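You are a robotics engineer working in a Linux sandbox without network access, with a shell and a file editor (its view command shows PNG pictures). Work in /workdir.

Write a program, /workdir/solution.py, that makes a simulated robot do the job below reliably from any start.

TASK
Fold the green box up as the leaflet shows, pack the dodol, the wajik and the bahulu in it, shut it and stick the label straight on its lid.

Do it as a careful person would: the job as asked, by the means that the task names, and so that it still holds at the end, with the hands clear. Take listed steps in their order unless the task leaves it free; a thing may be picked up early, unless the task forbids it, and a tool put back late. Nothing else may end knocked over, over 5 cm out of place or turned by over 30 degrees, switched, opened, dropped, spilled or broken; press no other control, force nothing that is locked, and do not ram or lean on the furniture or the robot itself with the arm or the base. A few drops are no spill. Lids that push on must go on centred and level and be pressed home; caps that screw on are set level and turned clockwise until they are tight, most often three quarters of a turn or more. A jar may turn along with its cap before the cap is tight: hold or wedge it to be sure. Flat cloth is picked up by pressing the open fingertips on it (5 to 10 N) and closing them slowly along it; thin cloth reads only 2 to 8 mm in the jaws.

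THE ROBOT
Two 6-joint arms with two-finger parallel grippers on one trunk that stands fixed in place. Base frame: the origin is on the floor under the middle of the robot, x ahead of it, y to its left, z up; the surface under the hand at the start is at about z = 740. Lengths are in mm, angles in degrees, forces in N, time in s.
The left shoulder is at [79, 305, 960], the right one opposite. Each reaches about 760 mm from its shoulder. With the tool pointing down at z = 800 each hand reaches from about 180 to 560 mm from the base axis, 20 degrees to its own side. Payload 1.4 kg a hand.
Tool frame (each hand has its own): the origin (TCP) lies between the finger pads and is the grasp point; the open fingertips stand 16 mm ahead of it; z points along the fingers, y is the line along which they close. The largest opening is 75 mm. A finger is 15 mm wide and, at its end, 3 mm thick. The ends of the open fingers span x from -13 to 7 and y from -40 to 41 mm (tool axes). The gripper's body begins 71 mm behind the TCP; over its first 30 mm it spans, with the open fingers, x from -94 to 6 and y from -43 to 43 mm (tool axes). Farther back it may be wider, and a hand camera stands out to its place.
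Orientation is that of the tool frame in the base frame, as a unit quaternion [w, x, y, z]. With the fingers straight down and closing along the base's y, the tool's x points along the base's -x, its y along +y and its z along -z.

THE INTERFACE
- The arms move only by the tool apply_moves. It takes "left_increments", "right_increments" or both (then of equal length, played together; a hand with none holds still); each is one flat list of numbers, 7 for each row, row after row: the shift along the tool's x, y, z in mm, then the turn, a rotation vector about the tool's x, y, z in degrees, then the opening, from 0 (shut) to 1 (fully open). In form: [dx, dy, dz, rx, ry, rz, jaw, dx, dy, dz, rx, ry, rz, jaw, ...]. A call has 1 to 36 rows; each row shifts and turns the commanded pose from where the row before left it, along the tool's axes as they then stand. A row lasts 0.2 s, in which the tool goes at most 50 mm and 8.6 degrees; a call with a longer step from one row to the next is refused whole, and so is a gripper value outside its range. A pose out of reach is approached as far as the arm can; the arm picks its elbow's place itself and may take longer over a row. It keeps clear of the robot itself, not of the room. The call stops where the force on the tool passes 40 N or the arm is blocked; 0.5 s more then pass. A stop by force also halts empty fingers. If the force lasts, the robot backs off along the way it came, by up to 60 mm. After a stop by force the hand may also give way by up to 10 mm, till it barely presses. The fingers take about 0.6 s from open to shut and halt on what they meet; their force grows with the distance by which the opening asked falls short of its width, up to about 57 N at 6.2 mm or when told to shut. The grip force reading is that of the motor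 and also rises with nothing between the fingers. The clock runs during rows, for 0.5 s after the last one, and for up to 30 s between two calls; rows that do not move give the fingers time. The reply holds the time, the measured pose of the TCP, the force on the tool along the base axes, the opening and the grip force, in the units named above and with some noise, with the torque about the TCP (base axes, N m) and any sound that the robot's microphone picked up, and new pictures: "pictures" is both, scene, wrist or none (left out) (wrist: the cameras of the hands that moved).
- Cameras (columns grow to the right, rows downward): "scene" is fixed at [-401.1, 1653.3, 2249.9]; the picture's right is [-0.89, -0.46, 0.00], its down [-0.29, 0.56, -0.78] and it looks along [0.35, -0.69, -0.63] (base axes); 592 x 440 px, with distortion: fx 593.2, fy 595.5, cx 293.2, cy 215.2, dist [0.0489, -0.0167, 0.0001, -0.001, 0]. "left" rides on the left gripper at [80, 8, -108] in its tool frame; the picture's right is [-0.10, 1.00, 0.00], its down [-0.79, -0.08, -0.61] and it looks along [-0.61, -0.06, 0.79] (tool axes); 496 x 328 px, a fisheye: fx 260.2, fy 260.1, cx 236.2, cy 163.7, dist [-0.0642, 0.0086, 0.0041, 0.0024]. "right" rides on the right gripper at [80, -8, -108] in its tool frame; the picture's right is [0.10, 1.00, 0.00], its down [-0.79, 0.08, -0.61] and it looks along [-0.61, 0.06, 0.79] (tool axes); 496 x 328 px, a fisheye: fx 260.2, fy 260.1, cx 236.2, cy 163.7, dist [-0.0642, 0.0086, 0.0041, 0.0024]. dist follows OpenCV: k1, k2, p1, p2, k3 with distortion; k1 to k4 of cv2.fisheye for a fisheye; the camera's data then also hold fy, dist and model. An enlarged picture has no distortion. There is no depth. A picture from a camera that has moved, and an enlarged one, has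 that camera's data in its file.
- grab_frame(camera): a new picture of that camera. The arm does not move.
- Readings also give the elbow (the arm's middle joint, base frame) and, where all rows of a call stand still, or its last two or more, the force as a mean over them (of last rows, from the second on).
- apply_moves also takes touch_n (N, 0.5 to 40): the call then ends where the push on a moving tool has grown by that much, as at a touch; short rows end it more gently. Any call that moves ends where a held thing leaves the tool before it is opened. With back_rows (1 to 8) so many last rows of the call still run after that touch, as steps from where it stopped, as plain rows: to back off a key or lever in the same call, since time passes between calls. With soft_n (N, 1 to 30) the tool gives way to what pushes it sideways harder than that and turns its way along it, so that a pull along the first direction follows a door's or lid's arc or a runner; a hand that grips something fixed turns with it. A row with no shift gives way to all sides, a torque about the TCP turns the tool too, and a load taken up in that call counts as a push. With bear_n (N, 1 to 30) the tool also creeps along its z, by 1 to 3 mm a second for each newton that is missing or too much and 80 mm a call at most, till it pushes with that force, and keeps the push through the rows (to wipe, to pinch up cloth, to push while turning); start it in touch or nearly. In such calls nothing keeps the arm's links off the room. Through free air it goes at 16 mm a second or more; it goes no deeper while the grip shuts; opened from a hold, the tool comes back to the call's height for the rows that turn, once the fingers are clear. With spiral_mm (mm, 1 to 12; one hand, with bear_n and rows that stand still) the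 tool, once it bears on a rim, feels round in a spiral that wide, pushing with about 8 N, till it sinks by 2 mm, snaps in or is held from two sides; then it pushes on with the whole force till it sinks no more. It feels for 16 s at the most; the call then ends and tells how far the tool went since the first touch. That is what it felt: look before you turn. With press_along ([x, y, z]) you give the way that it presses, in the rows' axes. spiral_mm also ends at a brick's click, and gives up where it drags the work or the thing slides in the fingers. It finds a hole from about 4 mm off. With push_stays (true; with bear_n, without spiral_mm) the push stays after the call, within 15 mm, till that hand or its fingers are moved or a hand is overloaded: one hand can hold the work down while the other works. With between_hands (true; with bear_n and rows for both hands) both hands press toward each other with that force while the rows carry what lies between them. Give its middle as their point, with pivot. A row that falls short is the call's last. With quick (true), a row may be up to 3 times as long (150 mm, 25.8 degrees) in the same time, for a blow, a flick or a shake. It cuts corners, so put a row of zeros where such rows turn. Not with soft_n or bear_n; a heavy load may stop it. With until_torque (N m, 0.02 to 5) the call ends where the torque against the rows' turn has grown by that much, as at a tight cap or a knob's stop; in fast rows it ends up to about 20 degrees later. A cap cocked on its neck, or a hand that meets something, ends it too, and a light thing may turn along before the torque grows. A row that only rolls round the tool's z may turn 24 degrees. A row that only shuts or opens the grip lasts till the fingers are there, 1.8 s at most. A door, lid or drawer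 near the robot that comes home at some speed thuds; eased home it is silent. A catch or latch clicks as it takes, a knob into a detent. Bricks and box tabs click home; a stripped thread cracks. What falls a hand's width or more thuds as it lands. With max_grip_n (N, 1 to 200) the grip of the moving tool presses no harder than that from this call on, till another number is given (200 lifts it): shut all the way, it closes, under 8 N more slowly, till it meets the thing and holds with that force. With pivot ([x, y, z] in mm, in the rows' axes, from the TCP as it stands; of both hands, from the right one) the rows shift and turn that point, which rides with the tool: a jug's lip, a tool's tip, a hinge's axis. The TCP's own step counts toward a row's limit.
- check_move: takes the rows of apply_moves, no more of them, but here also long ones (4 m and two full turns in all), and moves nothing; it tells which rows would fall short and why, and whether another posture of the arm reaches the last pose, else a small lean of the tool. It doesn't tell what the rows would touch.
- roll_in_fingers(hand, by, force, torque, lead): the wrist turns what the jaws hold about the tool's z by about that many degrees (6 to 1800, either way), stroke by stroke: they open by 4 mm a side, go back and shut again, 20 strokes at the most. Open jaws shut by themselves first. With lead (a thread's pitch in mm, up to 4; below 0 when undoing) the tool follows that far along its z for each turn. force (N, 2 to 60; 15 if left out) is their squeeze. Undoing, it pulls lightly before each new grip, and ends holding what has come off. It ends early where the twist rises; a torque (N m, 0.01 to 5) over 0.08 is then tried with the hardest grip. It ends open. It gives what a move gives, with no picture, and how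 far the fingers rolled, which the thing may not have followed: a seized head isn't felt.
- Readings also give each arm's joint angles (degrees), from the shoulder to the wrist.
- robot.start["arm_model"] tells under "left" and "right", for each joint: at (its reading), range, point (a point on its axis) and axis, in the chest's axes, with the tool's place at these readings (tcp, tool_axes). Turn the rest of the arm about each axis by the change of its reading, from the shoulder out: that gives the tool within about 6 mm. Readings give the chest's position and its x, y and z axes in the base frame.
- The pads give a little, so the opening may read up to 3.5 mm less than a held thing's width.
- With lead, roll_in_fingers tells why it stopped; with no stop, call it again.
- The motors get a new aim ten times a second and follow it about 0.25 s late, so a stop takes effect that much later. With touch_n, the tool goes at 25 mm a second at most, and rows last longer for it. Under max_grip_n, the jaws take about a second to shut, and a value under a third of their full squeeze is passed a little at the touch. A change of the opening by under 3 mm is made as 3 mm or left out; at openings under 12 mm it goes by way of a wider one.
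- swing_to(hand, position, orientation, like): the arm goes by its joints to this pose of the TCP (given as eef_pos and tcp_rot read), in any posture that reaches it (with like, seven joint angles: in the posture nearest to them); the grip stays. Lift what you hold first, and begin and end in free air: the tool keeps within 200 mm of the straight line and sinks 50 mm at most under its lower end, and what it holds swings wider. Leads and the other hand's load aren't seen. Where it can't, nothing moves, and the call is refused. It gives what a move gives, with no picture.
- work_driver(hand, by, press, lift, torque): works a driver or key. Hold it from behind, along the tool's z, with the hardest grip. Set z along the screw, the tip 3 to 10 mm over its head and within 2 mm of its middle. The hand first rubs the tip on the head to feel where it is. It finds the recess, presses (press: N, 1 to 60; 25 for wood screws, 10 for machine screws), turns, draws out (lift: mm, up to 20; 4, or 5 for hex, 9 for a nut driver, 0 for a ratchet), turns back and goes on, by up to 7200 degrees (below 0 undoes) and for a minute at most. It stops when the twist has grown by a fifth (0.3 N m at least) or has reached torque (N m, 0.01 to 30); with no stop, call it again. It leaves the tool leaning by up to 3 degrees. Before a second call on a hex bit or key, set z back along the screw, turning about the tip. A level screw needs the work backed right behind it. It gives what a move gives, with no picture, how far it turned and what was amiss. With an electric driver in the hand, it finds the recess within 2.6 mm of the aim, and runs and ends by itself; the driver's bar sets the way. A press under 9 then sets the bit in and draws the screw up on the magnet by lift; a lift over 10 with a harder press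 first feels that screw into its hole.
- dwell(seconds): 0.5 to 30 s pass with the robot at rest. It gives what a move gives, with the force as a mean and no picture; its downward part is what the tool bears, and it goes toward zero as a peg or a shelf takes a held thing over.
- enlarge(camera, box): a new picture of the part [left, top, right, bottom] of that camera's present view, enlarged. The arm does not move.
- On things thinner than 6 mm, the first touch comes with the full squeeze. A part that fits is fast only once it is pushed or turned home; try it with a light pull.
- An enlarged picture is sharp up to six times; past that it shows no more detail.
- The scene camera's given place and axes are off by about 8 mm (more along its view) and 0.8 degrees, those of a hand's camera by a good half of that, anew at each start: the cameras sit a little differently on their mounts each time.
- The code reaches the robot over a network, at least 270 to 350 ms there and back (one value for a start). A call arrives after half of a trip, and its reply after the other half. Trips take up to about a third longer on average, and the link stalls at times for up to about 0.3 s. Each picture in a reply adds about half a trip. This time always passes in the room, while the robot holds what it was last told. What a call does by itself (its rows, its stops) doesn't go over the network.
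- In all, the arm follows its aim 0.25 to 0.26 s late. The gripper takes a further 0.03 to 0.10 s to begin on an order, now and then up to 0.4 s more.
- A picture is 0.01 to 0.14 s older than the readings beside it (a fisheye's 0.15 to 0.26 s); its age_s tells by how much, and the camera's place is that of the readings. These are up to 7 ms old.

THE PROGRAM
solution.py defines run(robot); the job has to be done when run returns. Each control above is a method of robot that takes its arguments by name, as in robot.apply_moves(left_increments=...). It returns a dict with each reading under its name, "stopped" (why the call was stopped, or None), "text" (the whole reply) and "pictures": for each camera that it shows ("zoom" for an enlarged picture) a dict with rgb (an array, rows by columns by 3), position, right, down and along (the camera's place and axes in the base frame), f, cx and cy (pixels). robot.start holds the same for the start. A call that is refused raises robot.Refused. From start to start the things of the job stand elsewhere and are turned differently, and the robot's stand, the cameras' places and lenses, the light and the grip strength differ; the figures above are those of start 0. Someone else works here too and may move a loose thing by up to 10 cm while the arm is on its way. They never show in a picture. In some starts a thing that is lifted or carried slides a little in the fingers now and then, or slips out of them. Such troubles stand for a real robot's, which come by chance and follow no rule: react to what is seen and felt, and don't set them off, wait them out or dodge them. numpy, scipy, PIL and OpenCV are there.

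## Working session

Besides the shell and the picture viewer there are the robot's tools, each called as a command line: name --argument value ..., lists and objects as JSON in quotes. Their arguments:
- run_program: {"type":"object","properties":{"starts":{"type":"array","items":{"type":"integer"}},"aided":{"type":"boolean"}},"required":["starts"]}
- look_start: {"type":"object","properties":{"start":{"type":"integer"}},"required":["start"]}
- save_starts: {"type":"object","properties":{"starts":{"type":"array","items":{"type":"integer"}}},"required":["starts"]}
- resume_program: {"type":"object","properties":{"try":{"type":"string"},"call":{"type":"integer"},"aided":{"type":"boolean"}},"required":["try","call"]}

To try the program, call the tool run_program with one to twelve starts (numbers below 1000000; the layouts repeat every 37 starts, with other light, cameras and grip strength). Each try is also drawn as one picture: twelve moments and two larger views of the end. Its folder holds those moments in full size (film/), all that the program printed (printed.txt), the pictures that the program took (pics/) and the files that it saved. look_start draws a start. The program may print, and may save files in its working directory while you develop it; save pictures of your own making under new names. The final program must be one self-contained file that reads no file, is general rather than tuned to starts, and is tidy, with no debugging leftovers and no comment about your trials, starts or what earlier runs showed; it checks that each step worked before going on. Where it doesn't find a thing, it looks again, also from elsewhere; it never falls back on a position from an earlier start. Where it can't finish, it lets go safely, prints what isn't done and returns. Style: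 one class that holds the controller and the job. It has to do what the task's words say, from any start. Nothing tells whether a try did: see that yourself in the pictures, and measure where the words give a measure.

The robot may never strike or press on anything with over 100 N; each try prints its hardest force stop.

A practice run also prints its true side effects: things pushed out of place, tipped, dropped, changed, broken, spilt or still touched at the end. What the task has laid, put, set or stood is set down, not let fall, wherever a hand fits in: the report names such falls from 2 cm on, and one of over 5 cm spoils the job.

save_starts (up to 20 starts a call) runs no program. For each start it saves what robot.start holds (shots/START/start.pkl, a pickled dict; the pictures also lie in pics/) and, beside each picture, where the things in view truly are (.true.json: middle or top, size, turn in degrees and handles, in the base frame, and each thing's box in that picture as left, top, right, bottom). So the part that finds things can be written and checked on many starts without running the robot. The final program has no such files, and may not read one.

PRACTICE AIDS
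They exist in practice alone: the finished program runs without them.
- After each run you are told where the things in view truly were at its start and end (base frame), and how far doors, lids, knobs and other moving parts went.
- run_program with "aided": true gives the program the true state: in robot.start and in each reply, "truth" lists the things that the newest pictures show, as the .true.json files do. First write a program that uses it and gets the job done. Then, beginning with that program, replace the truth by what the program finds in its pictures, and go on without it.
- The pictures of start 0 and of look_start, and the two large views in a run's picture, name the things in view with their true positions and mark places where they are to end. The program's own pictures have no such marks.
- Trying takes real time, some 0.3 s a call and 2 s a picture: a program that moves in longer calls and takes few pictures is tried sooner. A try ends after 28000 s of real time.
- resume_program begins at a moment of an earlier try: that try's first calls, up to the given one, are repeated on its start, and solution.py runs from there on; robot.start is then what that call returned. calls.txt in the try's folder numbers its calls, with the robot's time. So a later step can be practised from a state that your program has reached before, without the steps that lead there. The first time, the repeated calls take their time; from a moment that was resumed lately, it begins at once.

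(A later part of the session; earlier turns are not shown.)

```bash
cd /workdir; cat > tl.sh <<'E'
#!/bin/bash
# tl.sh run 'from-regex' n [width] : compact tail of a log
awk "/$2/{f=1} f" runs/$1/out.txt | grep -v '^steps' | sed -E 's/ +/ /g; s/ (lbe|lfe|rbe|rfe|low|row|liw|riw|lwt|rwt|fw|bw)=(8[5-9]|9[0-9]|10[0-9]|7[6-9]|8[0-4])\.[0-9]//g; s/ (lfe|lbe|rfe|rbe|li|ri|lt|rt)=[0-9]+\([0-9]+\)~[0-9.]+//g; s/ [0-9.]+s$//; s/\[ /[/g' | cut -c1-${4:-200} | head -$3
E
chmod +x tl.sh; ./sm.sh runs/040_start26/out.txt | cut -c1-150 | sed -E 's/ (lfe|lbe|rfe|rbe)=[0-9]+\([0-9]+\)//g' | tail -32; ./tl.sh 040_start26 '=== shut the lid' 60
```

```text
606 push right back ear r [ 481 95 -166] c203 |
658 push right front ear r [ 481 96 -166] c215 |
708 slide by front l [ 483 95 -166] to [ 456 88 -110] c224 | front=82(82)
740 push left back ear l [ 457 91 -110] c232 |
787 push left front ear l [ 458 92 -111] c245 | front=81(77)
841 fold left inner from 56 to 112 l [ 457 92 -111] !STOPPED stopped in row 11 (left hand): the held thing left the tool; t c256 | lt=1(-0) li=53(53)
869 raise left l [ 456 84 -111] c271 | back=74(78) lo=48(90) li=53(37)
920 roll left l [ 456 88 -111] c288 !STOPPED stopped in row 1 (left hand): the held thing left the tool; th !STOPPED stopped in row 4 (left hand): the
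1136 fold right inner from 56 to 112 r [ 468. 90 -107] !STOPPED stopped in row 11 (right hand): the held thing left the tool;  c359 | rt=1(-0) ri=51(5
1166 raise right r [ 468 99 -108] c370 !STOPPED stopped in row 2 (right hand): the arm was blocked; the comman !SNAG the arm stopped: stopped in row 2
1196 raise right r [ 473 126 -108] c386 | lt=82(76) ro=35(79) rt=1(11) ri=53(42)
1232 slide by front l [ 476 134 -109. ] to [ 476 94 -109. ] c399 | front=88(90) lt=82(76) ro=35(25) rt=2(11) ri=55(42)
1255 raise right r [ 477 97 -108] c408 !SNAG the flap is not in the fingers | lt=82(75) ro=25(25) rt=-3(10) ri=49(34)
1288 raise right r [ 477 99. -107] c418 | lt=83(74) li=102(106) ro=47(90) rt=-4(12) ri=48(31)
1318 slide by front r [ 475 96 -106] to [ 455 97 -114] c430 | front=89(89) lt=83(74) rt=-5(12) ri=47(31)
1335 roll right r [ 462 92 -114] c438 !STOPPED stopped in row 1 (right hand): the arm was blocked; the comman !STOPPED stopped in row 1 (right hand): 
1513 put the dodol l [ 465 90 -115] NONE c512 | lt=83(73) li=103(106)
1565 put the dodol l [ 460 131 -122] c545 | lt=83(73) li=82(106)
1612 put the wajik l [ 465 131 -122] c572 | lt=83(73) li=81(106)
1638 make room l [ 463 131 -122] c585 | lt=82(73) li=82(106)
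1663 make room l [ 465 131 -122] c596 | lt=81(73) li=82(106)
1687 make room l [ 465 131 -122] c607 | lt=80(73) li=82(106)
1733 put the bahulu l [ 466 132 -122] c633 | lt=80(73) li=81(106)
1753 slide by front l [ 465 130 -122] to [465 89 -90] c644 | front=90(90) lt=79(73) li=81(106)
1773 bend left wing at -18 by tuck l [464. 93 -91. ] c653 | lt=79(73) li=81(106) lw=93(91)
1816 bend right wing at -18 by tuck r [463. 95 -90. ] c665 | lt=79(73) li=81(106) rw=86(87)
1859 bend tuck at -15 by right wing l [459. 94 -90] c679 | tuck=71(73) lt=79(73) li=81(106)
1901 slide by front l [457 97. -88] to [437 96 -64] c691 | front=90(90) lt=78(73) li=81(106)
1932 shut the lid l [442 95 -65. ] c698 | lid=11(10) lt=78(73) li=81(106)
1962 shut the lid l [406 79 -62] c715 !STOPPED stopped in row 14 (left hand): the held thing left the tool; t | lid=18(18) tuck=83(87) lt=78(73) li=81
1992 shut the lid l [360. 56 -60] c735 NONE | lid=25(24) tuck=83(87) lt=78(73) li=81(106)
2027 shut the lid l [320 31 -58] c754 | lid=51(54) lt=79(73) li=81(106)
=== shut the lid by left t=1932.6 cost -15 along [4.7 -2.1 -8.6] box [442.4 95.8 -65. ] 
 look left [697] hits 98 0.80 misfit 1 place [442.7 95.9 -65. ]
[698] near t=1941.5 | l tip[-45. 53.9 186.5] err[-2.6 0.5 -1.6] F[0.2 0.1 -0.1] w74.5 g0 B448,97,741,-65,0 llw=90.9 lwt=73.2 rlw=87.2 tf=73.2
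[700] over t=1945.5 | l tip[-42.9 14.9 136.6] err[-0.2 9.4 7.2] F[0.2 2.3 2.4] w58.8 g2 B448,97,741,-65,0 llw=90.9 lwt=73.2 l=7.5 rlw=87.2 tf=112.7
[704] down t=1952.0 | l tip[-42. -7.8 86.8] err[0.8 1.5 4.7] F[-1. -1.5 5.1] w34.5 g2 B425,82,741,-64,0 llw=90.9 lwt=73.1 l=31.6 tf=145.6
[706] home t=1956.3 | l tip[-40.1 -31.3 91.6] err[2.8 27.7 20.6] F[-2.8 -0.3 16.3] w74.5 g0 B420,78,741,-63,0 llw=90.8 lwt=73.1 l=19.2 tf=84.1
[708] leave t=1959.4 | l tip[-48. -51.5 142.8] err[-5.3 7.6 1.7] F[-0.4 -0.6 -0.1] w74.5 g0 B408,75,741,-58,0 llw=90.8 lwt=73.1 l=13.7 tf=84.0
[710] away t=1962.9 | l tip[-44. 54.8 231.9] err[-1.7 1.5 0.8] F[-2. -2.5 -0.2] w74.5 g0 B412,80,741,-61,0 llw=90.8 lwt=73.1 l=9.9 rlw=87.1 tf=77.0
 look left [712] hits 178 0.87 misfit 1 place [406.6 79.4 -62.2] NEW lid=11(10)~2.1
 INSPECT True {'left inner': (81, 106)}
=== shut the lid by left t=1962.9 cost -26 along [4.7 -2.1 -8.6] box [406.6 79.4 -62.2] 
 look left [714] hits 98 0.82 misfit 1 place [406.3 78.8 -62. ]
[715] near t=1969.5 | l tip[3.2 33.1 181.4] err[-2.8 -0.3 1.3] F[1.1 1.8 0.2] w74.5 g0 B412,80,741,-61,0 llw=90.8 lwt=73.1 l=9.9 rlw=87.1 tf=77.0
[718] over t=1974.3 | l tip[3.6 6.6 131.1] err[-2.4 3. 1.2] F[-1. -1.4 1.2] w58.6 g0 B412,80,741,-61,0 llw=90.8 lwt=73.1 l=19.7 rlw=87.0 tf=107.8
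 STOPPED stopped in row 14 (left hand): the held thing left the tool; the commanded pose is now the measured one
[723] down t=1981.9 | l tip[7.7 -3.3 93.5] err[1.7 7.3 10.5] F[-0.3 1.3 5.7] w33.4 g4 B404,75,741,-62,0 llw=90.8 lwt=73.1 l=38.9 rlw=87.8 tf=147.4
[725] home t=1986.4 | l tip[16. -31.8 92.2] err[9.9 28.9 20.5] F[-1.2 0.9 15.9] w75.0 g1 B389,60,741,-61,0 llw=90.8 lwt=73.1 l=23.7 rlw=87.2 tf=89.4
[727] leave t=1989.5 | l tip[3.5 -59.5 139.5] err[-2.6 1.1 -2.2] F[-1.2 -0.8 -0.9] w74.8 g0 B368,55,741,-60,0 llw=90.7 lwt=73.1 l=18.0 rlw=87.1 tf=86.7
[729] away t=1992.6 | l tip[6. 31.7 219.2] err[0.1 -1.7 -4. ] F[-2.2 -1.9 -0.7] w74.8 g0 B368,55,741,-60,0 llw=90.7 lwt=73.1 l=18.1 rlw=87.1 tf=86.7
 look left [731] hits 132 0.84 misfit 2 place [360. 56.9 -60.3] NEW lid=18(18)~2.0 tuck=83(87)~1.7
=== shut the lid by left t=1992.6 cost -30 along [2.4 -2.3 -9.4] box [360. 56.9 -60.3] 
 ANCHOR left False [-0.1 -0.2 0.1 -1. -0.2 -0.9] 5.100000000000136
 look left [734] hits 108 0.84 misfit 1 place [360.5 56.5 -60.2]
[735] near t=2001.2 | l tip[5.5 16.2 159.4] err[-0.7 -1.3 -2.8] F[0. -0.1 0.3] w74.8 g0 B368,55,741,-60,0 llw=90.7 lwt=73.1 l=18.1 rlw=87.1 tf=86.7
[738] over t=2006.1 | l tip[5.5 4. 127.7] err[-0.8 1.6 0.7] F[0.2 0.9 1.1] w64.0 g0 B368,55,741,-60,0 llw=90.7 lwt=73.1 l=24.9 rlw=87.1 tf=103.6
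[741] down t=2011.6 | l tip[5.6 -9.2 85. ] err[-0.7 0.3 4.1] F[-1.4 -1.8 6.1] w32.2 g3 B364,53,741,-60,0 llw=90.7 lwt=73.1 l=56.3 rlw=88.3 tf=146.2
[743] home t=2016.1 | l tip[12.1 -21.2 88.3] err[5.7 39.7 19.6] F[-2.2 4.2 11.9] w75.0 g0 B357,44,741,-58,0 llw=90.7 lwt=73.1 l=30.9 rlw=87.2 tf=99.3
[745] leave t=2019.1 | l tip[5.2 -55.5 138.5] err[-1.2 5.4 -0.2] F[0. 0.1 -0.9] w75.0 g0 B328,33,741,-58,0 llw=90.7 lwt=73.1 l=23.5 rlw=87.2 tf=86.7
[747] away t=2021.9 | l tip[5.3 17.1 203.6] err[-1. -0.4 -1.6] F[-2.3 -1.7 -1. ] w75.0 g0 B328,33,741,-58,0 llw=90.7 lwt=73.1 l=23.5 rlw=87.2 tf=86.7
 look left [749] NONE
 look left [751] hits 208 0.61 misfit 1 place [320.3 31.8 -58.3] NEW lid=25(24)~1.3 tuck=83(87)~2.1
 INSPECT True {'left inner': (81, 106)}
=== shut the lid by left t=2027.9 cost -27 along [0. -2.4 -9.7] box [320.3 31.8 -58.3] 
 look left [753] hits 163 0.77 misfit 2 place [320.7 31.5 -58.3]
[754] near t=2035.7 | l tip[-24.1 5.7 149.7] err[-0.5 0.3 -0.4] F[0.6 0.1 0.6] w75.0 g0 B328,33,741,-58,0 llw=90.7 lwt=73.1 l=23.5 rlw=87.2 tf=86.7
[755] over t=2038.5 | l tip[-24.8 1.1 123.5] err[-1.1 0.1 -0.5] F[-0.3 -1.2 1.4] w64.0 g0 B329,34,741,-58,0 llw=90.7 lwt=73.1 l=28.3 rlw=87.2 tf=99.2
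[758] down t=2044.0 | l tip[-25.4 -11.7 79.2] err[-1.5 -2.7 0.5] F[-2.1 0.1 3.3] w31.2 g3 B328,33,741,-58,0 llw=90.7 lwt=73.1 l=66.1 tf=141.3
[760] home t=2048.6 | l tip[-22.9 -50.1 72. ] err[1.3 11.6 6. ] F[0.1 3. 7.8] w75.0 g0 B316,26,741,-56,0 llw=90.4 lwt=73.1 l=79.2 tf=79.0
[762] press t=2050.9 | l tip[-23.9 -50.6 65.8] err[0.3 11.1 -0.1] F[0.3 2.2 22.7] w75.0 g0 B316,26,741,-56,0 llw=89.0 lwt=73.1 l=85.8 tf=55.5
[765] leave t=2068.7 | l tip[-24.4 -58.9 136.6] err[-0.4 2.7 0.7] F[0.6 0.6 -0.5] w75.0 g0 B313,25,741,-55,0 llw=88.9 lwt=73.1 l=53.9 rlw=88.3 tf=69.0
[767] away t=2071.5 | l tip[-23.6 6.3 192.7] err[-0.1 0.9 -0.3] F[-2.8 -1. -0.8] w75.0 g0 B313,25,741,-55,0 llw=88.9 lwt=73.1 l=53.9 rlw=88.3 tf=69.0
 look left [769] hits 182 0.78 misfit 0 place [306. 25.3 -55.2] NEW lid=51(54)~1.8
 INSPECT True {'left inner': (81, 106)}
SHUT FAILED Snag('shut')
END Snag('shut')
[769] end t=2071.5 B313,25,741,-55,0 llw=88.9 lwt=73.1 l=53.9 rlw=88.3 tf=69.0
```

```bash
cd /workdir/runs/040_start26; ls z07*.png | tr '\n' ' '; cd ../..; python3 mont.py v/m.png 4 1 runs/040_start26/z07{0[0-9],5[5-9],6[0-9]}.png 2>&1 | tail -1; cat mont.py | head -20
```

```text
z0701.png z0705.png z0707.png z0709.png z0711.png z0719.png z0724.png z0726.png z0728.png z0730.png z0739.png z0742.png z0744.png z0746.png z0748.png z0756.png z0759.png z0761.png z0763.png z0766.png z0768.png import sys, cv2, numpy as np
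def mont(files, out, cols=2, scale=1.0, labels=None):
    ims=[cv2.imread(f) if isinstance(f,str) else f for f in files]
    ims=[cv2.resize(i,None,fx=scale,fy=scale,interpolation=cv2.INTER_CUBIC if scale>1 else cv2.INTER_AREA) for i in ims]
    h=max(i.shape[0] for i in ims); w=max(i.shape[1] for i in ims)
    rows=(len(ims)+cols-1)//cols
    M=np.zeros((rows*h,cols*w,3),np.uint8)
    for k,i in enumerate(ims):
        r,c=divmod(k,cols); i=i.copy()
        t=labels[k] if labels else (files[k].split('/')[-1] if isinstance(files[k],str) else str(k))
        cv2.putText(i,str(t),(4,14),0,0.45,(0,255,255),1,cv2.LINE_AA)
        M[r*h:r*h+i.shape[0],c*w:c*w+i.shape[1]]=i
    cv2.imwrite(out,M)
if __name__=='__main__':
    mont(sys.argv[4:],sys.argv[1],int(sys.argv[2]),float(sys.argv[3]))
```

```bash
cd /workdir; python3 mont.py v/m.png 4 0.9 runs/040_start26/z07{01,05,07,09,56,59,61,63}.png runs/040_start17/z06{53,57,59,61}.png
```

```text
(no output)
```

View /workdir/v/m.png

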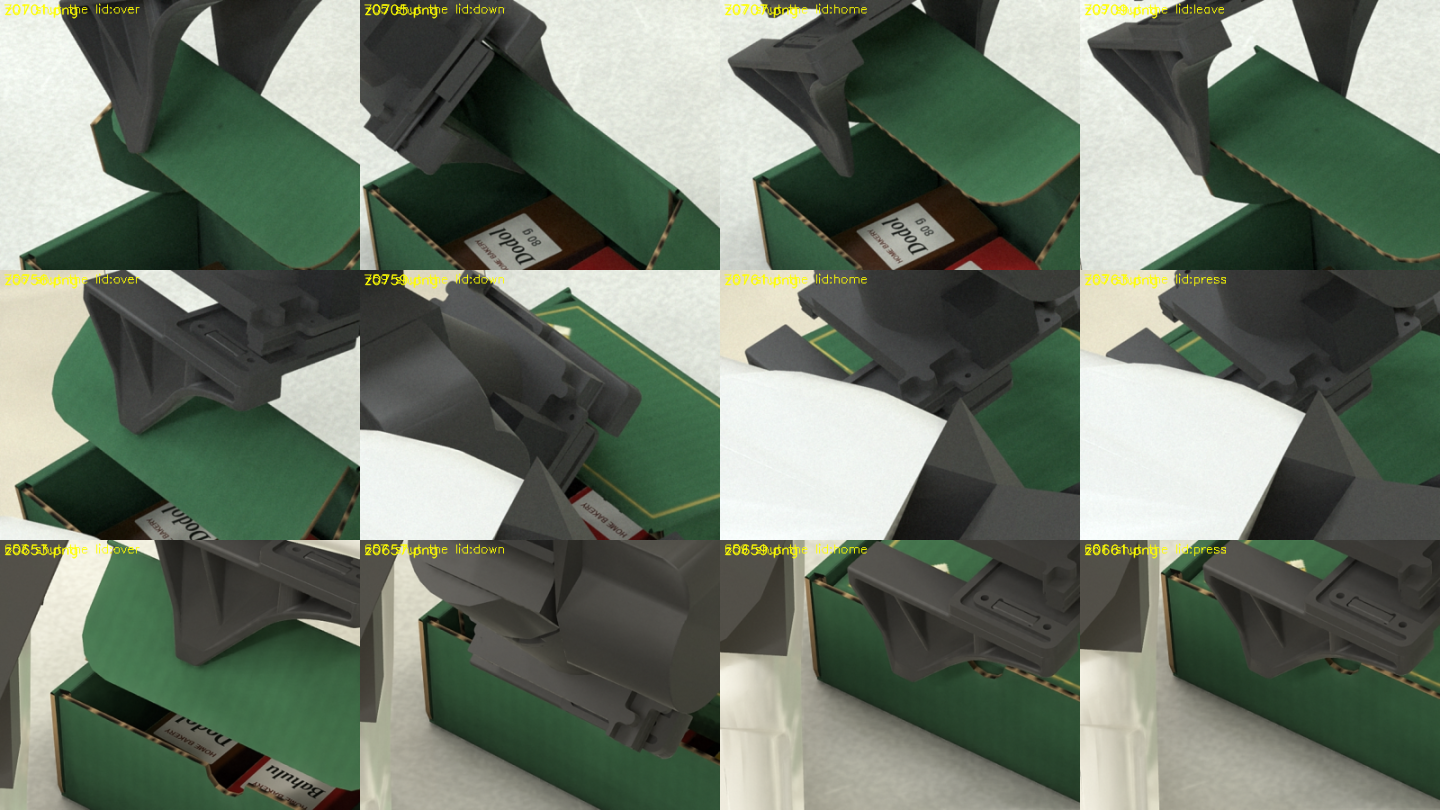

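```bash
cd /workdir
./tl.sh 040_start6 '=== bend tuck' 44 190
```

```text
=== bend tuck at -15 by left wing by right t=1449.2 cost -67 along [-4.7 2.2 -8.5] box [402.6 -21.9 -84.9] 
 look right [528] hits 139 0.92 misfit 1 place [402.4 -21.7 -84.8]
[531] over t=1467.9 | r tip[-11.5 74.7 165.1] err[-5.6 27.2 26.8] F[1.3 0.3 7.4] w33.4 g0 | l tip[-87.2 16. 99.6] err[0.9 -1.2 -2. ] F[-2. -3.6 3.8] w2.0 g52 B407,-24,741,-89,0 llw=91.8 rlw=
[536] leave t=1489.6 | r tip[20.6 25.5 244.4] err[-1.4 -0.5 -1.1] F[-0.3 -0.2 -0.7] w54.0 g0 | l tip[-82.7 14.7 97.8] err[5.3 -2.5 -3.7] F[0.3 -1.3 2.3] w2.0 g52 B386,-13,741,-105,0 llw=106.
 look right [540] hits 222 0.85 misfit 0 place [378.3 -11. -104.5] NEW tuck=22(22)~1.1 lw=86(90)~3.2
=== bend tuck at -15 by left wing by left t=1495.8 cost -56 along [2.4 2.8 -9.3] box [378.3 -11. -104.5] 
 look left [543] hits 172 0.83 misfit 4 place [378.3 -10.4 -104.4]
SNAG the right hand has no free way
 look left [547] hits 134 0.74 misfit 0 place [375.8 -9.7 -104.7] NEW tuck=22(24)~12.0
 look left [549] hits 156 0.71 misfit 71 place [373.8 -8.6 -103.5] tuck=22(22)~2.0
=== bend tuck at -15 by right wing by left t=1521.6 cost -37 along [4.7 2.7 -8.4] box [373.8 -8.6 -103.5] 
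 look left [551] hits 152 0.80 misfit 48 place [371.5 -8.4 -101.7]
[554] over t=1542.9 | l tip[-13.1 66.7 165.5] err[5.5 24.7 26.8] F[-1.8 0.2 7.1] w33.4 g0 | r tip[82. 12.1 99.8] err[-4.3 1.1 -1.8] F[0.4 -1.4 2.4] w2.0 g52 B375,-7,741,-99,0 llw=89.8 l=1.3 
[559] leave t=1564.6 | l tip[-46. 13.8 243.5] err[0.2 -0.4 -1. ] F[0.3 2.3 0. ] w55.0 g0 | r tip[78.2 9.8 97.2] err[-8.2 -1.2 -4.3] F[0.8 -1.8 3.6] w2.1 g52 B358,-12,741,-87,0 l=4.5 rlw=105.
 look left [562] hits 153 0.79 misfit 1 place [349.7 -8.5 -86.4] NEW tuck=23(23)~2.1
=== slide by front by right t=1567.6 cost -25 along [0. 0. -10.] box [349.7 -8.5 -86.4] to [369.7 -8.5 -86.4]
 look right [565] hits 79 0.58 misfit 1 place [348.4 -8.8 -86.3]
[566] pinch t=1587.1 | r tip[-44.3 -57.4 30.7] err[0.2 -2.7 -4.1] F[2. -2.2 4.2] w2.1 g52 B355,-12,742,-87,0 llw=89.8 l=0.7
[568] leave t=1591.3 | r tip[-44.3 -57.3 82.8] err[0.7 -3.2 -2.7] F[-0.7 -0.3 -0.8] w34.1 g0 B372,-9,741,-87,0 llw=89.8 l=0.7 tf=23.0
 look right [569] hits 84 0.65 misfit 2 place [362.7 -6.2 -86.1] NEW front=90(91)~2.2
=== slide by front by right t=1591.3 cost -27 along [0. 0. -10.] box [362.7 -6.2 -86.1] to [382.7 -6.1 -94.1]
 look right [571] hits 90 0.69 misfit 4 place [361.3 -5.4 -86.2]
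[572] pinch t=1601.8 | r tip[-45.2 -56.9 33.9] err[-0.2 -1.9 -2.3] F[1.4 -0.9 5.5] w2.2 g52 B369,-9,741,-87,0 llw=89.8 l=0.7
[574] leave t=1605.9 | r tip[-44.2 -56.2 86.4] err[0.8 -2.1 -1. ] F[-0.3 -0.2 -0.8] w34.2 g0 B385,-4,741,-94,0 llw=89.8 l=0.6 tf=23.0
 look right [575] hits 89 0.71 misfit 2 place [377. -0.1 -93.4] NEW front=87(91)~2.1
=== bend tuck at -15 by left wing by left t=1605.9 cost -60 along [2.4 2.7 -9.3] box [377. -0.1 -93.4] 
 look left [578] hits 131 0.81 misfit 2 place [376.7 -1. -93.9]
SNAG the right hand has no free way
 look left [582] hits 308 0.86 misfit 2 place [376.3 -0.7 -94. ] NEW tuck=23(23)~2.0
=== bend tuck at -15 by right wing by left t=1627.0 cost -53 along [4.7 2.5 -8.5] box [376.3 -0.7 -94. ] 
 look left [584] hits 148 0.83 misfit 2 place [376.3 -0.8 -93.7]
[587] over t=1646.5 | l tip[-10. 70. 166.9] err[8.3 25.2 28.9] F[-0.7 0.6 8.1] w33.3 g0 | r tip[85.5 15.8 99.9] err[-1.2 0.6 -0.5] F[-0.9 -2.2 3.5] w2.1 g52 B382,-2,741,-91,0 llw=89.7 l=0.8 
[592] leave t=1668.0 | l tip[-46.7 17.6 244.8] err[-0.5 -2.3 0.4] F[-1. 0.2 -0.8] w55.0 g0 | r tip[80.2 14.8 97.7] err[-6.5 -0.5 -2.7] F[-0. -1.5 2.4] w2.1 g52 B363,-10,741,-77,0 l=2.6 rlw=1
 look left [595] hits 166 0.90 misfit 0 place [353.6 -7. -76.3] NEW tuck=26(25)~1.7
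SHUT FAILED Snag('shut')
END Snag('shut')
[595] end t=1671.0 B363,-10,741,-77,0 l=1.3 rlw=91.4 tf=24.8
```

```bash
cd /workdir; ./tl.sh 040_start10 '=== bend tuck' 50 190 | grep -v look
```

```text
=== bend tuck at -15 by left wing by left t=2076.6 cost -64 along [2.4 2.2 -9.4] box [424.3 118. -87.2] 
[730] over t=2105.5 | l tip[-12.9 67. 187.6] err[5.1 26.9 25.8] F[0.2 0.5 7.6] w47.2 g0 | r tip[-85.9 20.6 107. ] err[0.9 0. -1.4] F[2.2 -2.3 2.7] w2.1 g54 B422,120,741,-95,0 llw=96.6 l=-1.2
[735] leave t=2127.1 | l tip[-33. 39.1 264.8] err[-0.6 -0.5 -0. ] F[0.3 -0.3 -1.8] w50.4 g0 | r tip[-86.3 19.2 106.3] err[0.5 -1.4 -2. ] F[2.2 -1.9 3. ] w2.1 g54 B405,136,741,-108,0 llw=109.
=== bend tuck at -15 by right wing by left t=2134.4 cost -72 along [0. 2.7 -9.6] box [398.7 142. -106.8] 
[745] over t=2153.9 | l tip[0.7 69.8 186.8] err[1.3 32.4 26.8] F[-0.7 0.6 8.4] w47.2 g0 | r tip[90.5 18.5 99. ] err[3.1 0.1 -1.9] F[0. -0.8 2.1] w2.1 g54 B406,136,741,-107,0 rlw=89.9 tf=40.6
[750] leave t=2175.5 | l tip[-3. 33.8 265.3] err[-2.4 1. 0.5] F[-0.6 -0.2 -1.5] w50.4 g0 | r tip[88.6 15.5 98.1] err[1.2 -2.9 -2.8] F[0.5 0.4 2.6] w2.1 g54 B394,136,741,-101,0 rlw=95.8 tf=17
SHUT FAILED Over()
END Over()
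[756] end t=2191.6 B394,136,741,-101,0 llw=89.2 rlw=90.2 tf=17.2
```

```bash
cd /workdir; for n in 17 25 26; do ./tl.sh 040_start$n '=== bend tuck' 5 230 | grep -v look; done; grep -h -A3 '=== bend tuck' runs/040_start{6,10}/out.txt | grep over | sed -E 's/.* (B[0-9])/\1/' | grep -oE '(l|tf|llw|rlw)=[-0-9.]+' | tr '\n' ' '; ls runs/040_start6/z05[3-9]* runs/040_start10/z07[3-5]*; python3 mont.py v/m.png 3 1.2 runs/040_start6/z0{532,555,588}.png runs/040_start10/z07{31,46}.png runs/040_start17/z0572.png
```

```text
=== bend tuck at -15 by left wing by left t=1704.0 cost -59 along [4.7 2.2 -8.5] box [414.2 23. -100.4] 
[571] over t=1733.2 | l tip[-17.6 48.6 173.9] err[1.4 10.8 10.7] F[-1.9 1.4 5.7] w47.5 g0 | r tip[-86.3 15. 95.8] err[3. -1.3 -6.4] F[1.2 0.3 2. ] w1.9 g55 B424,25,741,-101,0 llw=87.2 l=-1.0 tf=104.4
[576] leave t=1754.6 | l tip[-46. 37.9 258.4] err[1.1 1.6 -2.8] F[-0.5 0.1 -1.2] w51.3 g0 | r tip[-86.5 14.8 95.6] err[2.8 -1.6 -6.5] F[0.8 -1.2 2.8] w1.9 g56 B423,25,741,-101,0 llw=87.4 l=-0.6 tf=71.4
=== bend tuck at 15 by right wing by right t=1693.7 cost -71 along [0. -3. -9.6] box [346.2 -104. 118.7] 
[610] over t=1717.9 | r tip[23.8 41.4 148.6] err[0.7 3.8 -0.6] F[0.6 0.6 4.3] w48.0 g0 | l tip[89.8 14.7 101.7] err[0.6 -0.1 -3.7] F[-0.5 -0.7 0.5] w2.0 g51 B362,-95,741,120,0 llw=89.8 l=-0.8 rlw=86.5 tf=114.4
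[615] leave t=1739.2 | r tip[21.6 69.6 251.6] err[-1.4 -0.3 0.8] F[-0.5 -0.7 -0.8] w50.9 g0 | l tip[89.5 14.9 101.6] err[0.4 0.1 -3.8] F[-0.3 -1. 1.3] w2.0 g51 B361,-96,741,119,0 l=-0.7 rlw=85.7 tf=66.3
=== bend tuck at -15 by right wing by left t=1859.4 cost -67 along [4.7 2. -8.6] box [459. 94.7 -90.6] 
[679] over t=1876.7 | l tip[4.9 60.4 194.4] err[0.4 20. 30.8] F[-2.7 0.7 8.2] w47.5 g0 | r tip[90.5 19.2 100.3] err[0.5 0.6 -2.3] F[0.2 -1.2 2.1] w2.1 g52 B465,97,741,-89,0 llw=90.9 l=-1.3 rlw=86.8 tf=58.7
[684] leave t=1898.0 | l tip[-26.2 41.3 260. ] err[-2.5 -0.2 -1.5] F[-0.1 -0.8 -1.8] w50.5 g0 | r tip[89.1 18. 98.9] err[-0.9 -0.5 -3.7] F[1.3 -1.2 3.1] w2.1 g52 B463,98,741,-88,0 rlw=88.1 tf=73.3
llw=91.8 rlw=91.2 tf=44.8 llw=89.8 l=1.3 rlw=94.0 tf=45.7 llw=89.7 l=0.8 rlw=92.9 tf=45.9 llw=96.6 l=-1.2 tf=39.7 rlw=89.9 tf=40.6 runs/040_start10/z0731.png
runs/040_start10/z0736.png
runs/040_start10/z0746.png
runs/040_start10/z0751.png
runs/040_start6/z0532.png
runs/040_start6/z0537.png
runs/040_start6/z0555.png
runs/040_start6/z0560.png
runs/040_start6/z0588.png
runs/040_start6/z0593.png
```

View /workdir/v/m.png

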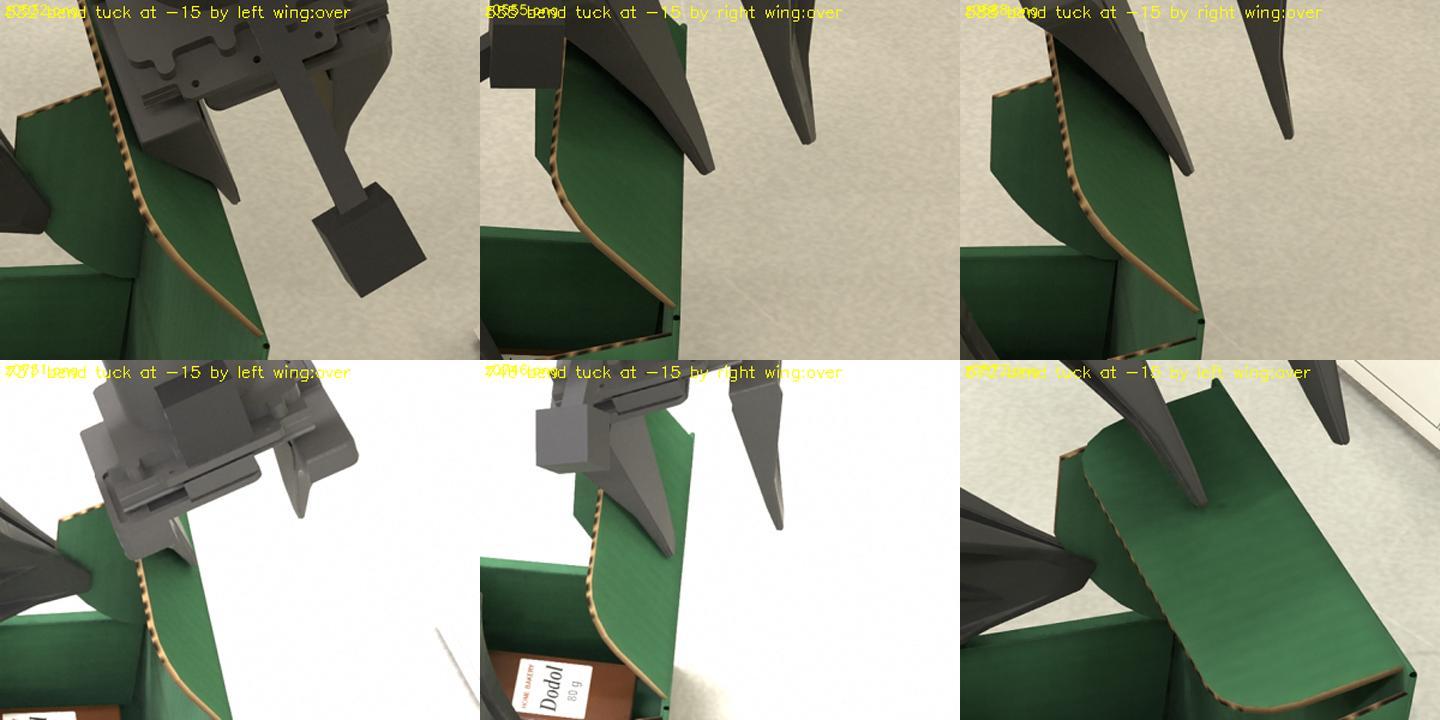

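```bash
cd /workdir; sed -n 1,75p src/01_const.py; cat src/10_arm.py
```

```text
# The blank, lying flat. Each panel: its parent, the way in which it extends from its crease,
# the crease's distance from the middle along that way, and its outline from crease end to crease end.
HALF_CARD = 1.5
FLOOR_X, FLOOR_Y, WALL = 98.3, 54.1, 63.1
EAR = [(95, 57), (143, 58), (147, 62), (147, 100), (122, 114), (95, 115.2)]
MIDDLE_PANELS = {
    "front": ("floor", -Y, 54.1, [(-97, -54.1), (-97, -117.3), (-11, -117.3), (-7.5, -109.5), (0, -106.5),
                                  (7.5, -109.5), (11, -117.3), (97, -117.3), (97, -54.1)]),
    "back": ("floor", Y, 54.1, [(97, 54.1), (97, 117.2), (-97, 117.2), (-97, 54.1)]),
    "lid": ("back", Y, 117.2, [(88, 117.2), (88, 221.8), (-88, 221.8), (-88, 117.2)]),
    "tuck": ("lid", Y, 221.8, [(83.5, 221.8), (83.5, 262), (81, 271), (75, 277), (67, 280), (-67, 280),
                               (-75, 277), (-81, 271), (-83.5, 262), (-83.5, 221.8)]),
}
SIDE_PANELS = {
    "front ear": ("front", 95, [(x, -y) for x, y in EAR[::-1]]),
    "back ear": ("back", 95, EAR),
    "outer": ("floor", 98.3, [(98.3, -55.5), (161.3, -55.5), (161.3, 55.5), (98.3, 55.5)]),
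    "top": ("outer", 161.3, [(161.3, -53.5), (168.1, -53.5), (168.1, 53.5), (161.3, 53.5)]),
    "inner": ("top", 168.1, [(168.1, -51.5), (232, -49), (232, 49), (168.1, 51.5)]),
    "wing": ("lid", 87, [(87, 118), (100, 123), (115, 132), (130, 146), (143.5, 165), (143.5, 197), (87, 216.8)]),
}
SLOT = [(89, 17), (89, 39.5), (94, 39.5), (94, 17), (89, 17)]

# The sweets in the order of packing, with the hues of their wrappers (0 is red, 1 yellow), and the things' sizes.
SWEETS = {"dodol": (0.15, 0.55), "wajik": (0.55, 1.0), "bahulu": (-0.3, 0.15)}
SWEET, FEEDER, LABEL = np.array([46.0, 85, 18]), np.array([118.0, 120, 75]), np.array([60.0, 80])

# The left gripper's outline as its camera sees it when it is open, from the fingertips.
GRIPPER_OUTLINE = [
    [(6.5, -62, -75), (7.4, -61.1, -71.3), (7.4, -55.1, -56.6), (7.1, -47.6, -38), (6.7, -44.4, -28.9),
     (6, -40.2, -1.3), (6, -37.5, -1.3), (-7.3, -37.5, -1.6), (-37.1, -37.5, -44.1), (-48.4, -37.5, -60.8)],
    [(-36.4, 37.5, -47.6), (-8.8, 37.5, -3.4), (6, 37.5, -1.3), (6, 40.2, -1.3), (7.2, 44.4, -29.9),
     (7.6, 49.8, -44), (7.1, 59.8, -67), (6.4, 60.6, -80.6)],
    [(2.3, -17.9, -88.6), (2.3, -1, -88.6)],
    [(8.4, 3.1, -81.7), (8.5, 21, -81.7)],
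]

PALM = np.array([8.4, 0, -81.7])

# For each joint: how far its motor and its gear give (degrees per N m), and its dead band from friction.
SOFTNESS = 1 / np.radians([80, 80, 80, 10, 10, 10])
GIVE = np.array([0.1, 0.03, 0.04, 0.25, 0.55, 0.4])
DEAD_BAND = np.array([0.22, 0.9, 0.62, 0.63, 0.48, 0.5])
# How far the fingertips may be told beyond what they press on before the robot takes the arm for blocked.
LONGEST_LAG, SHOVE_LAG = 128.0, 190.0
# What is learnt about an arm: joint offsets, pose of its base, pose of its camera, give under load.
ARM_MEAN = np.r_[np.zeros(18), 0, 0, -0.1, 0.6, 0.9, 0]
ARM_SPREAD = np.r_[np.full(6, 3.0), 1, 1, 1, 15, 15, 8, 0.4, 0.4, 0.4, 4, 4, 6, 0.01, 0.2, 0.3, 0.5, 0.5, 0.5]
LOOK_NOISE = np.r_[np.full(3, 0.15), np.full(3, 0.7)]
PLATE = (np.array([-150, -600, 801]), np.array([151, 600, 864]))

# A crease: its stiffness (N mm per degree and mm of length), the share of a bend that stays, the bend
# that springs back whole, and the time in which that part sets too while the bend is held.
CREASE, SET_SHARE, YIELD, CREEP = 0.013, 0.6, 15.0, 10.0
# Flaps that are lifted off the table: their length, and where along the crease they can be taken.
FLAPS = {"front": (63.2, (-72, -45, 45, 72)), "tuck": (58.2, (-48, 0, 48)),
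         **{f"{h} inner": (60.0, (0,)) for h in HANDS}, **{f"{h} wing": (56.5, (181 * SIDE[h],)) for h in HANDS}}
HOLD, PINCH_HOLD, LEVER_PRESS, PINCH_PRESS, SWEET_GRIP, TWIST = 15.0, 7.0, 19.0, 3.8, 4.0, 450.0
FLAP_TIME, WALL_TIME, TUCK_PEAK, LID_PRESS = 14, 18, 112, 22.0
# Pressing a rolled wall home: where along it the palm bears, the steady force and the brief one, and the jaws' openings.
RIDGE_SPOT, RIDGE_PRESS, SHOVE, LOOSE, SNUG = -36.0, 27.0, 37.0, 14.5, 9.8
# Grips on a sweet: how far the hand leans along it, and how far from its middle it is taken.
GRIP_LEANS, GRIP_OFFSETS = (0, 14, -14, 24, -24, 31, -31, 42, -42, 55, -55), (0, 8, -8, 15, -15, 26, -26)
# How wide the fingers open between two sweets to make room for the third.
ROOM = 53.0
# How far from the label's middle the fingertips hold it and how far it follows them as they leave; the middle of the shut lid's top.
LABEL_GRIP, LABEL_DRAG, LID = 23.0, 3.0, np.array([0, 1.8, WALL + 2 * HALF_CARD])


class Snag(Exception):
    """A step that did not go as planned."""



    def __init__(self, robot):
        self.robot = robot
        self.reply = robot.start
        self.arms = {h: self.read_arm(h) for h in HANDS}
        self.build_blank()
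        self.build_gripper()
        self.angles = dict.fromkeys(self.panels, 0.0)
        self.unsure = dict.fromkeys(list(self.panels)[1:], 0.2)
        self.box_places = []
        self.touched = True
        self.looks = []
        self.obstacles = {}
        self.things = {}
        self.packed = {}
        self.failures = {}
        self.clicks = 0
        self.table_edge = 0.0
        self.random = np.random.default_rng(0)
        for h in HANDS:
            self.resync(h)

    # ---------------------------------------------------------------- kinematics

    def read_arm(self, h):
        model = self.robot.start["arm_model"][h]
        used = [0, 1, 3, 4, 5, 6]
        chest = np.array(self.robot.start["chest position"]).round(-1)
        a = SimpleNamespace(at=np.array(model["at"])[used], range=np.array(model["range"])[used],
                            points=np.array(model["point"])[used] + chest,
                            axes=unit(np.array(model["axis"])[used]))
        a.tool = pose(Rotation.from_matrix(np.transpose(model["tool_axes"])).as_matrix(),
                      model["tcp"] + chest) @ shift(0, 0, TIP)
        a.cross = np.cross(np.eye(3), a.axes[:, None])
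        a.wrist = a.points[5] + a.axes[5] * dot(a.points[4] - a.points[5], a.axes[5])
        a.ahead = np.cross(a.axes[1], Z) * np.sign(dot(np.cross(a.axes[1], Z), a.points[1] - a.points[0]))
        a.mount = inv(self.read_pose(h)) @ camera_pose(self.robot.start["pictures"][h])
        a.learnt, a.mean, a.weight = ARM_MEAN.copy(), ARM_MEAN.copy(), np.diag(ARM_SPREAD ** -2.0)
        a.jaw, a.load, a.white = self.reply[h + "_grip_width"], 0, None
        a.told, a.adrift = self.read_pose(h), False
        return a

    def read_pose(self, h):
        w, x, y, z = self.reply[h + "_tcp_rot"]
        return pose(Rotation.from_quat([x, y, z, w]).as_matrix(), self.reply[h + "_eef_pos"]) @ shift(0, 0, TIP)

    @staticmethod
    def chain(a, q):
        """Fingertip poses, joint points and joint axes for rows of joint angles."""
        turn, place = np.broadcast_to(np.eye(3), q.shape[:-1] + (3, 3)), np.zeros(3)
        s, c = sin(q - a.at)[..., None, None], cos(q - a.at)[..., None, None]
        points, axes = [], []
        for i, k in enumerate(a.cross):
            axes.append(turn @ a.axes[i])
            points.append(turn @ a.points[i] + place)
            turn = turn @ (np.eye(3) + s[..., i, :, :] * k + (1 - c[..., i, :, :]) * (k @ k))
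            place = points[-1] - turn @ a.points[i]
        return pose(turn, place) @ a.tool, np.stack(points, -2), np.stack(axes, -2)

    def solve(self, a, goal):
        """Joint angles for fingertip poses, and how many degrees they stay within the arm's reach."""
        def signed(u, v, axis):
            return np.degrees(np.arctan2(dot(np.cross(u, v), axis), dot(u, v) - dot(u, axis) * dot(v, axis)))

        def flat(v, ahead=a.ahead):
            return dot(v, ahead) + 1j * v[..., 2]

        wrist = goal[..., :3, :3] @ carry(inv(a.tool), a.wrist) + goal[..., :3, 3]
        ahead = unit((wrist - a.points[0]) * (1, 1, 0))
        roll = goal[..., :3, :3] @ (a.tool[:3, :3].T @ a.axes[5])
        pitch = np.angle(flat(roll, ahead) / flat(a.axes[5]))
        upper, fore = flat(a.points[2] - a.points[1]), flat(a.points[3] - a.points[2])
        reach = (flat(wrist - a.points[0], ahead) - flat(a.points[1] - a.points[0])
                 - flat(a.wrist - a.points[3]) * np.exp(1j * pitch))
        inner = (abs(reach) ** 2 - abs(upper) ** 2 - abs(fore) ** 2) / (2 * abs(upper * fore))
        elbow = -np.arccos(np.clip(inner, -1, 1)) - np.angle(fore / upper)
        shoulder = np.angle(reach / (upper + fore * np.exp(1j * elbow)))
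        sense = a.axes[1:4] @ np.cross(a.ahead, Z)
        q = np.zeros(goal.shape[:-2] + (6,)) + a.at
        q[..., 0] += signed(a.ahead, ahead, a.axes[0])
        q[..., 1:4] += np.degrees(np.stack([shoulder, elbow, pitch - shoulder - elbow], -1)) * np.sign(sense)
        q[..., 3] = wrap(q[..., 3])
        axes = self.chain(a, q)[2]
        q[..., 4] += signed(axes[..., 5, :], roll, axes[..., 4, :])
        tool, _, axes = self.chain(a, q)
        q[..., 5] = wrap(q[..., 5] + signed(tool[..., :3, 0], goal[..., :3, 0], axes[..., 5, :]))
        spare = np.minimum(q - a.range[:, 0], a.range[:, 1] - q).min(-1)
        return q, np.minimum(np.minimum(spare, 162 - q[..., 2]), (0.89 - inner) * 150)

    def torques(self, a, q, force=None, at=None):
        """Joint torques (N m): of the arm's own weight, or of a force at a point of the hand."""
        tool, points, axes = self.chain(a, q)
        if force is not None:
            point = (tool[..., :3, :3] @ at[..., None])[..., 0] + tool[..., :3, 3]
            return dot(np.cross(point[..., None, :] - points, force[..., None, :]), axes) / 1000
        masses = ((1.2, points[..., 1:3, :].mean(-2), 1), (1.0, points[..., 2:4, :].mean(-2), 2),
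                  (0.4, points[..., 4, :], 3), (1.0, carry(tool, (-40, 0, -126)), 5))
        return sum(dot(np.cross(centre[..., None, :] - points, -9.81 * mass * Z), axes) * (np.arange(6) <= link)
                   for mass, centre, link in masses) / 1000

    def lag(self, a, q, push):
        """How far beyond their place the fingertips have to be told for the soft joints to make these torques."""
        return norm((self.chain(a, q + push * (SOFTNESS + GIVE))[0] - self.chain(a, q)[0])[..., :3, 3])

    @staticmethod
    def base(a, learnt):
        return shift(a.points[0]) @ motion(learnt[6:12]) @ shift(-a.points[0])

    def true_pose(self, a, q, learnt):
        """Where the fingertips truly are when the motors of the unloaded arm read q."""
        return self.base(a, learnt) @ self.chain(a, q + learnt[:6] + learnt[18:] * self.torques(a, q))[0]

    def motor_angles(self, h, goal):
        """The readings at which the fingertips truly are at these poses, and the reach to spare."""
        a = self.arms[h]
        true, spare = self.solve(a, inv(self.base(a, a.learnt)) @ goal)
        q = true - a.learnt[:6]
        q = q - a.learnt[18:] * self.torques(a, q)
        return q, np.minimum(spare, np.minimum(q - a.range[:, 0], a.range[:, 1] - q).min(-1))

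    def joints(self, h):
        """The joint angles as read, less what the arm gives under the force that it exerts."""
        a = self.arms[h]
        return self.solve(a, self.read_pose(h))[0] - GIVE * a.push

    def where(self, h):
        """The true pose of the fingertips now."""
        return self.true_pose(self.arms[h], self.joints(h), self.arms[h].learnt)

    def width(self, h):
        return self.reply[h + "_grip_width"]

    # ---------------------------------------------------------------- moving

    def resync(self, h):
        """Takes the hand's present pose for its aim."""
        a = self.arms[h]
        a.effort, a.push, a.sense = np.zeros(7), np.zeros(6), np.zeros(6)
        a.q, a.goal = self.joints(h), self.where(h)

    def anchor(self, h):
        """Tells a free hand an absolute pose, since a call that fell short leaves its commanded pose in doubt."""
        a, (place, turn, joints) = self.arms[h], (self.reply[h + key] for key in ("_eef_pos", "_tcp_rot", "_joint angles"))
        with suppress(self.robot.Refused):
            told = self.read_pose(h)
            self.reply = self.robot.swing_to(hand=h, position=list(place), orientation=list(turn), like=list(joints))
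            a.told, a.adrift = told, False

    def expand(self, h, ways, step):
        """Rows (pose, effort, jaw, longest lag) that lead the hand through the waypoints. An effort is force, at and twist."""
        a = self.arms[h]
        goal, effort, jaw, rows = a.goal, a.effort, a.jaw, []
        for way in ways if isinstance(ways, list) else [ways]:
            way = way if isinstance(way, dict) else to(way)
            end = goal if way["goal"] is None else way["goal"]
            end_effort = np.r_[way.get("force", effort[:3]), way.get("at", effort[3:6]),
                               way.get("twist", 0 if "force" in way else effort[6])]
            turn, line = six(inv(goal) @ end)[:3], end[:3, 3] - goal[:3, 3]
            if abs(way.get("jaw", jaw) - jaw) >= 3 or way.get("jaw") in (0, OPEN):
                jaw = way["jaw"]
            landing = -line[2] / 6 * (end[2, 3] - abs(end[2, 1]) * jaw / 2 < TABLE + 12)
            n = max(way.get("rows", 1), int(np.ceil(max(norm(line) / way.get("step", step), norm(turn) / 7.5, landing) - 1e-6)))
            for t in np.arange(1, n + 1) / n:
                rows.append((pose(goal[:3, :3] @ spin(turn, t), goal[:3, 3] + line * t), effort + (end_effort - effort) * t,
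                             jaw, way.get("lag", LONGEST_LAG)))
            goal, effort = end, end_effort
        return rows

    def move(self, plans, step=30, **options):
        """Leads one hand or both through their waypoints, allowing for friction and for the soft joints."""
        plans = {h: self.expand(h, ways, step) for h, ways in plans.items()}
        solved = {}
        for h, rows in plans.items():
            a = self.arms[h]
            goals, efforts, _, longest = map(np.array, zip(*rows))
            q, spare = self.motor_angles(h, goals)
            if spare.min() < -1.5:
                raise Snag(f"the {h} hand can't reach there")
            pushes = self.torques(a, q, efforts[:, :3], efforts[:, 3:6]) + self.chain(a, q)[2][..., 2] * efforts[:, 6:] / 1000
            solved[h] = q, pushes * (longest / np.maximum(self.lag(a, q, pushes), longest))[:, None]
        orders = {}
        for h, (q, pushes) in solved.items():
            a, orders[h] = self.arms[h], []
            for angles, a.push, (a.goal, a.effort, a.jaw, _) in zip(q, pushes, plans[h]):
                a.q, a.sense = angles, np.clip(a.sense + (angles - a.q) / 0.25, -1, 1)
                orders[h].append(self.order(a))
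        self.send(orders, **options)

    @staticmethod
    def order(a):
        """The joint angles and the opening that an arm has to be told."""
        return a.q + DEAD_BAND * a.sense + a.push * (SOFTNESS + GIVE), 0 if a.load else a.jaw

    def settle(self, *hands, times=2, within=1.0):
        """Nudges the joints that friction has left off their aim."""
        for _ in range(times):
            orders = {}
            for h in hands:
                a = self.arms[h]
                if norm(a.goal[:3, 3] - self.where(h)[:3, 3]) < within:
                    continue
                off = a.q - self.joints(h)
                further = np.where(off * a.sense > 0, a.sense + off / DEAD_BAND, np.sign(off))
                a.sense = np.where(abs(off) > (0.08, 0.08, 0.08, 0.2, 0.2, 0.3), further, a.sense)
                orders[h] = [self.order(a)]
            if orders:
                self.send(orders)

    def send(self, orders, **options):
        """Plays rows of joint angles and openings. A flap that shifts in the fingers halts a call, which is then taken up again."""
        orders = {**{h: [self.order(a)] for h, a in self.arms.items() if a.push.any()}, **orders}
        count, aims, done = max(map(len, orders.values())), {}, 0
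        for h, order in orders.items():
            a, (q, jaws) = self.arms[h], zip(*order, *order[-1:] * (count - len(order)))
            aims[h] = self.chain(a, np.clip(q, a.range[:, 0] + 0.4, a.range[:, 1] - 0.4))[0], jaws
        while done < count:
            rows, reached = {h: [] for h in aims}, []
            while done < count:
                steps = {h: six(shift(0, 0, TIP) @ inv(self.arms[h].told) @ aims[h][0][done] @ shift(0, 0, -TIP)) for h in aims}
                n = 1 + int(max(max(norm(step[:3]) / 8.5, norm(step[3:]) / 49) for step in steps.values()))
                if len(reached) + n > 36:
                    break
                for h, (poses, jaws) in aims.items():
                    parts = motion(steps[h] * np.arange(n + 1)[:, None] / n)
                    rows[h] += [[*d[3:], *d[:3], min(jaws[done] / OPEN, 1)] for d in six(inv(parts[:-1]) @ parts[1:])]
                    self.arms[h].told = poses[done]
                reached, done = reached + [done] * n, done + 1
            self.reply = self.robot.apply_moves(**{h + "_increments": np.ravel(r).tolist() for h, r in rows.items()}, **options)
            self.clicks += str(self.reply.get("heard")).count("click")
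            fault = self.reply["stopped"] or next((k + str(v) for k, v in self.reply.items() if "out of reach" in k), "")
            row = re.search(r"row (\d+).*held thing left", fault)
            for h in aims if fault else ():
                a = self.arms[h]
                a.adrift = a.push.any() or not self.reply["stopped"]
                if self.reply["stopped"]:
                    a.told = self.chain(a, self.solve(a, self.read_pose(h))[0] + GIVE * a.push * 0.7)[0]
            if row and not any(self.arms[h].load for h in aims):
                done = min(reached[min(int(row[1]), len(reached) - 1)], count - 1)
            elif fault:
                for h in aims:
                    self.resync(h)
                raise Snag("the arm stopped: " + fault)

    def await_jaws(self, h):
        """Gives closing fingers the time to meet what is between them."""
        for _ in range(5):
            before = self.width(h)
            self.send({h: [self.order(self.arms[h])]})
            if before - self.width(h) < 0.5:
                return

    def wait(self, seconds):
        self.reply = self.robot.dwell(seconds=seconds)
        self.clicks += str(self.reply.get("heard")).count("click")
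```

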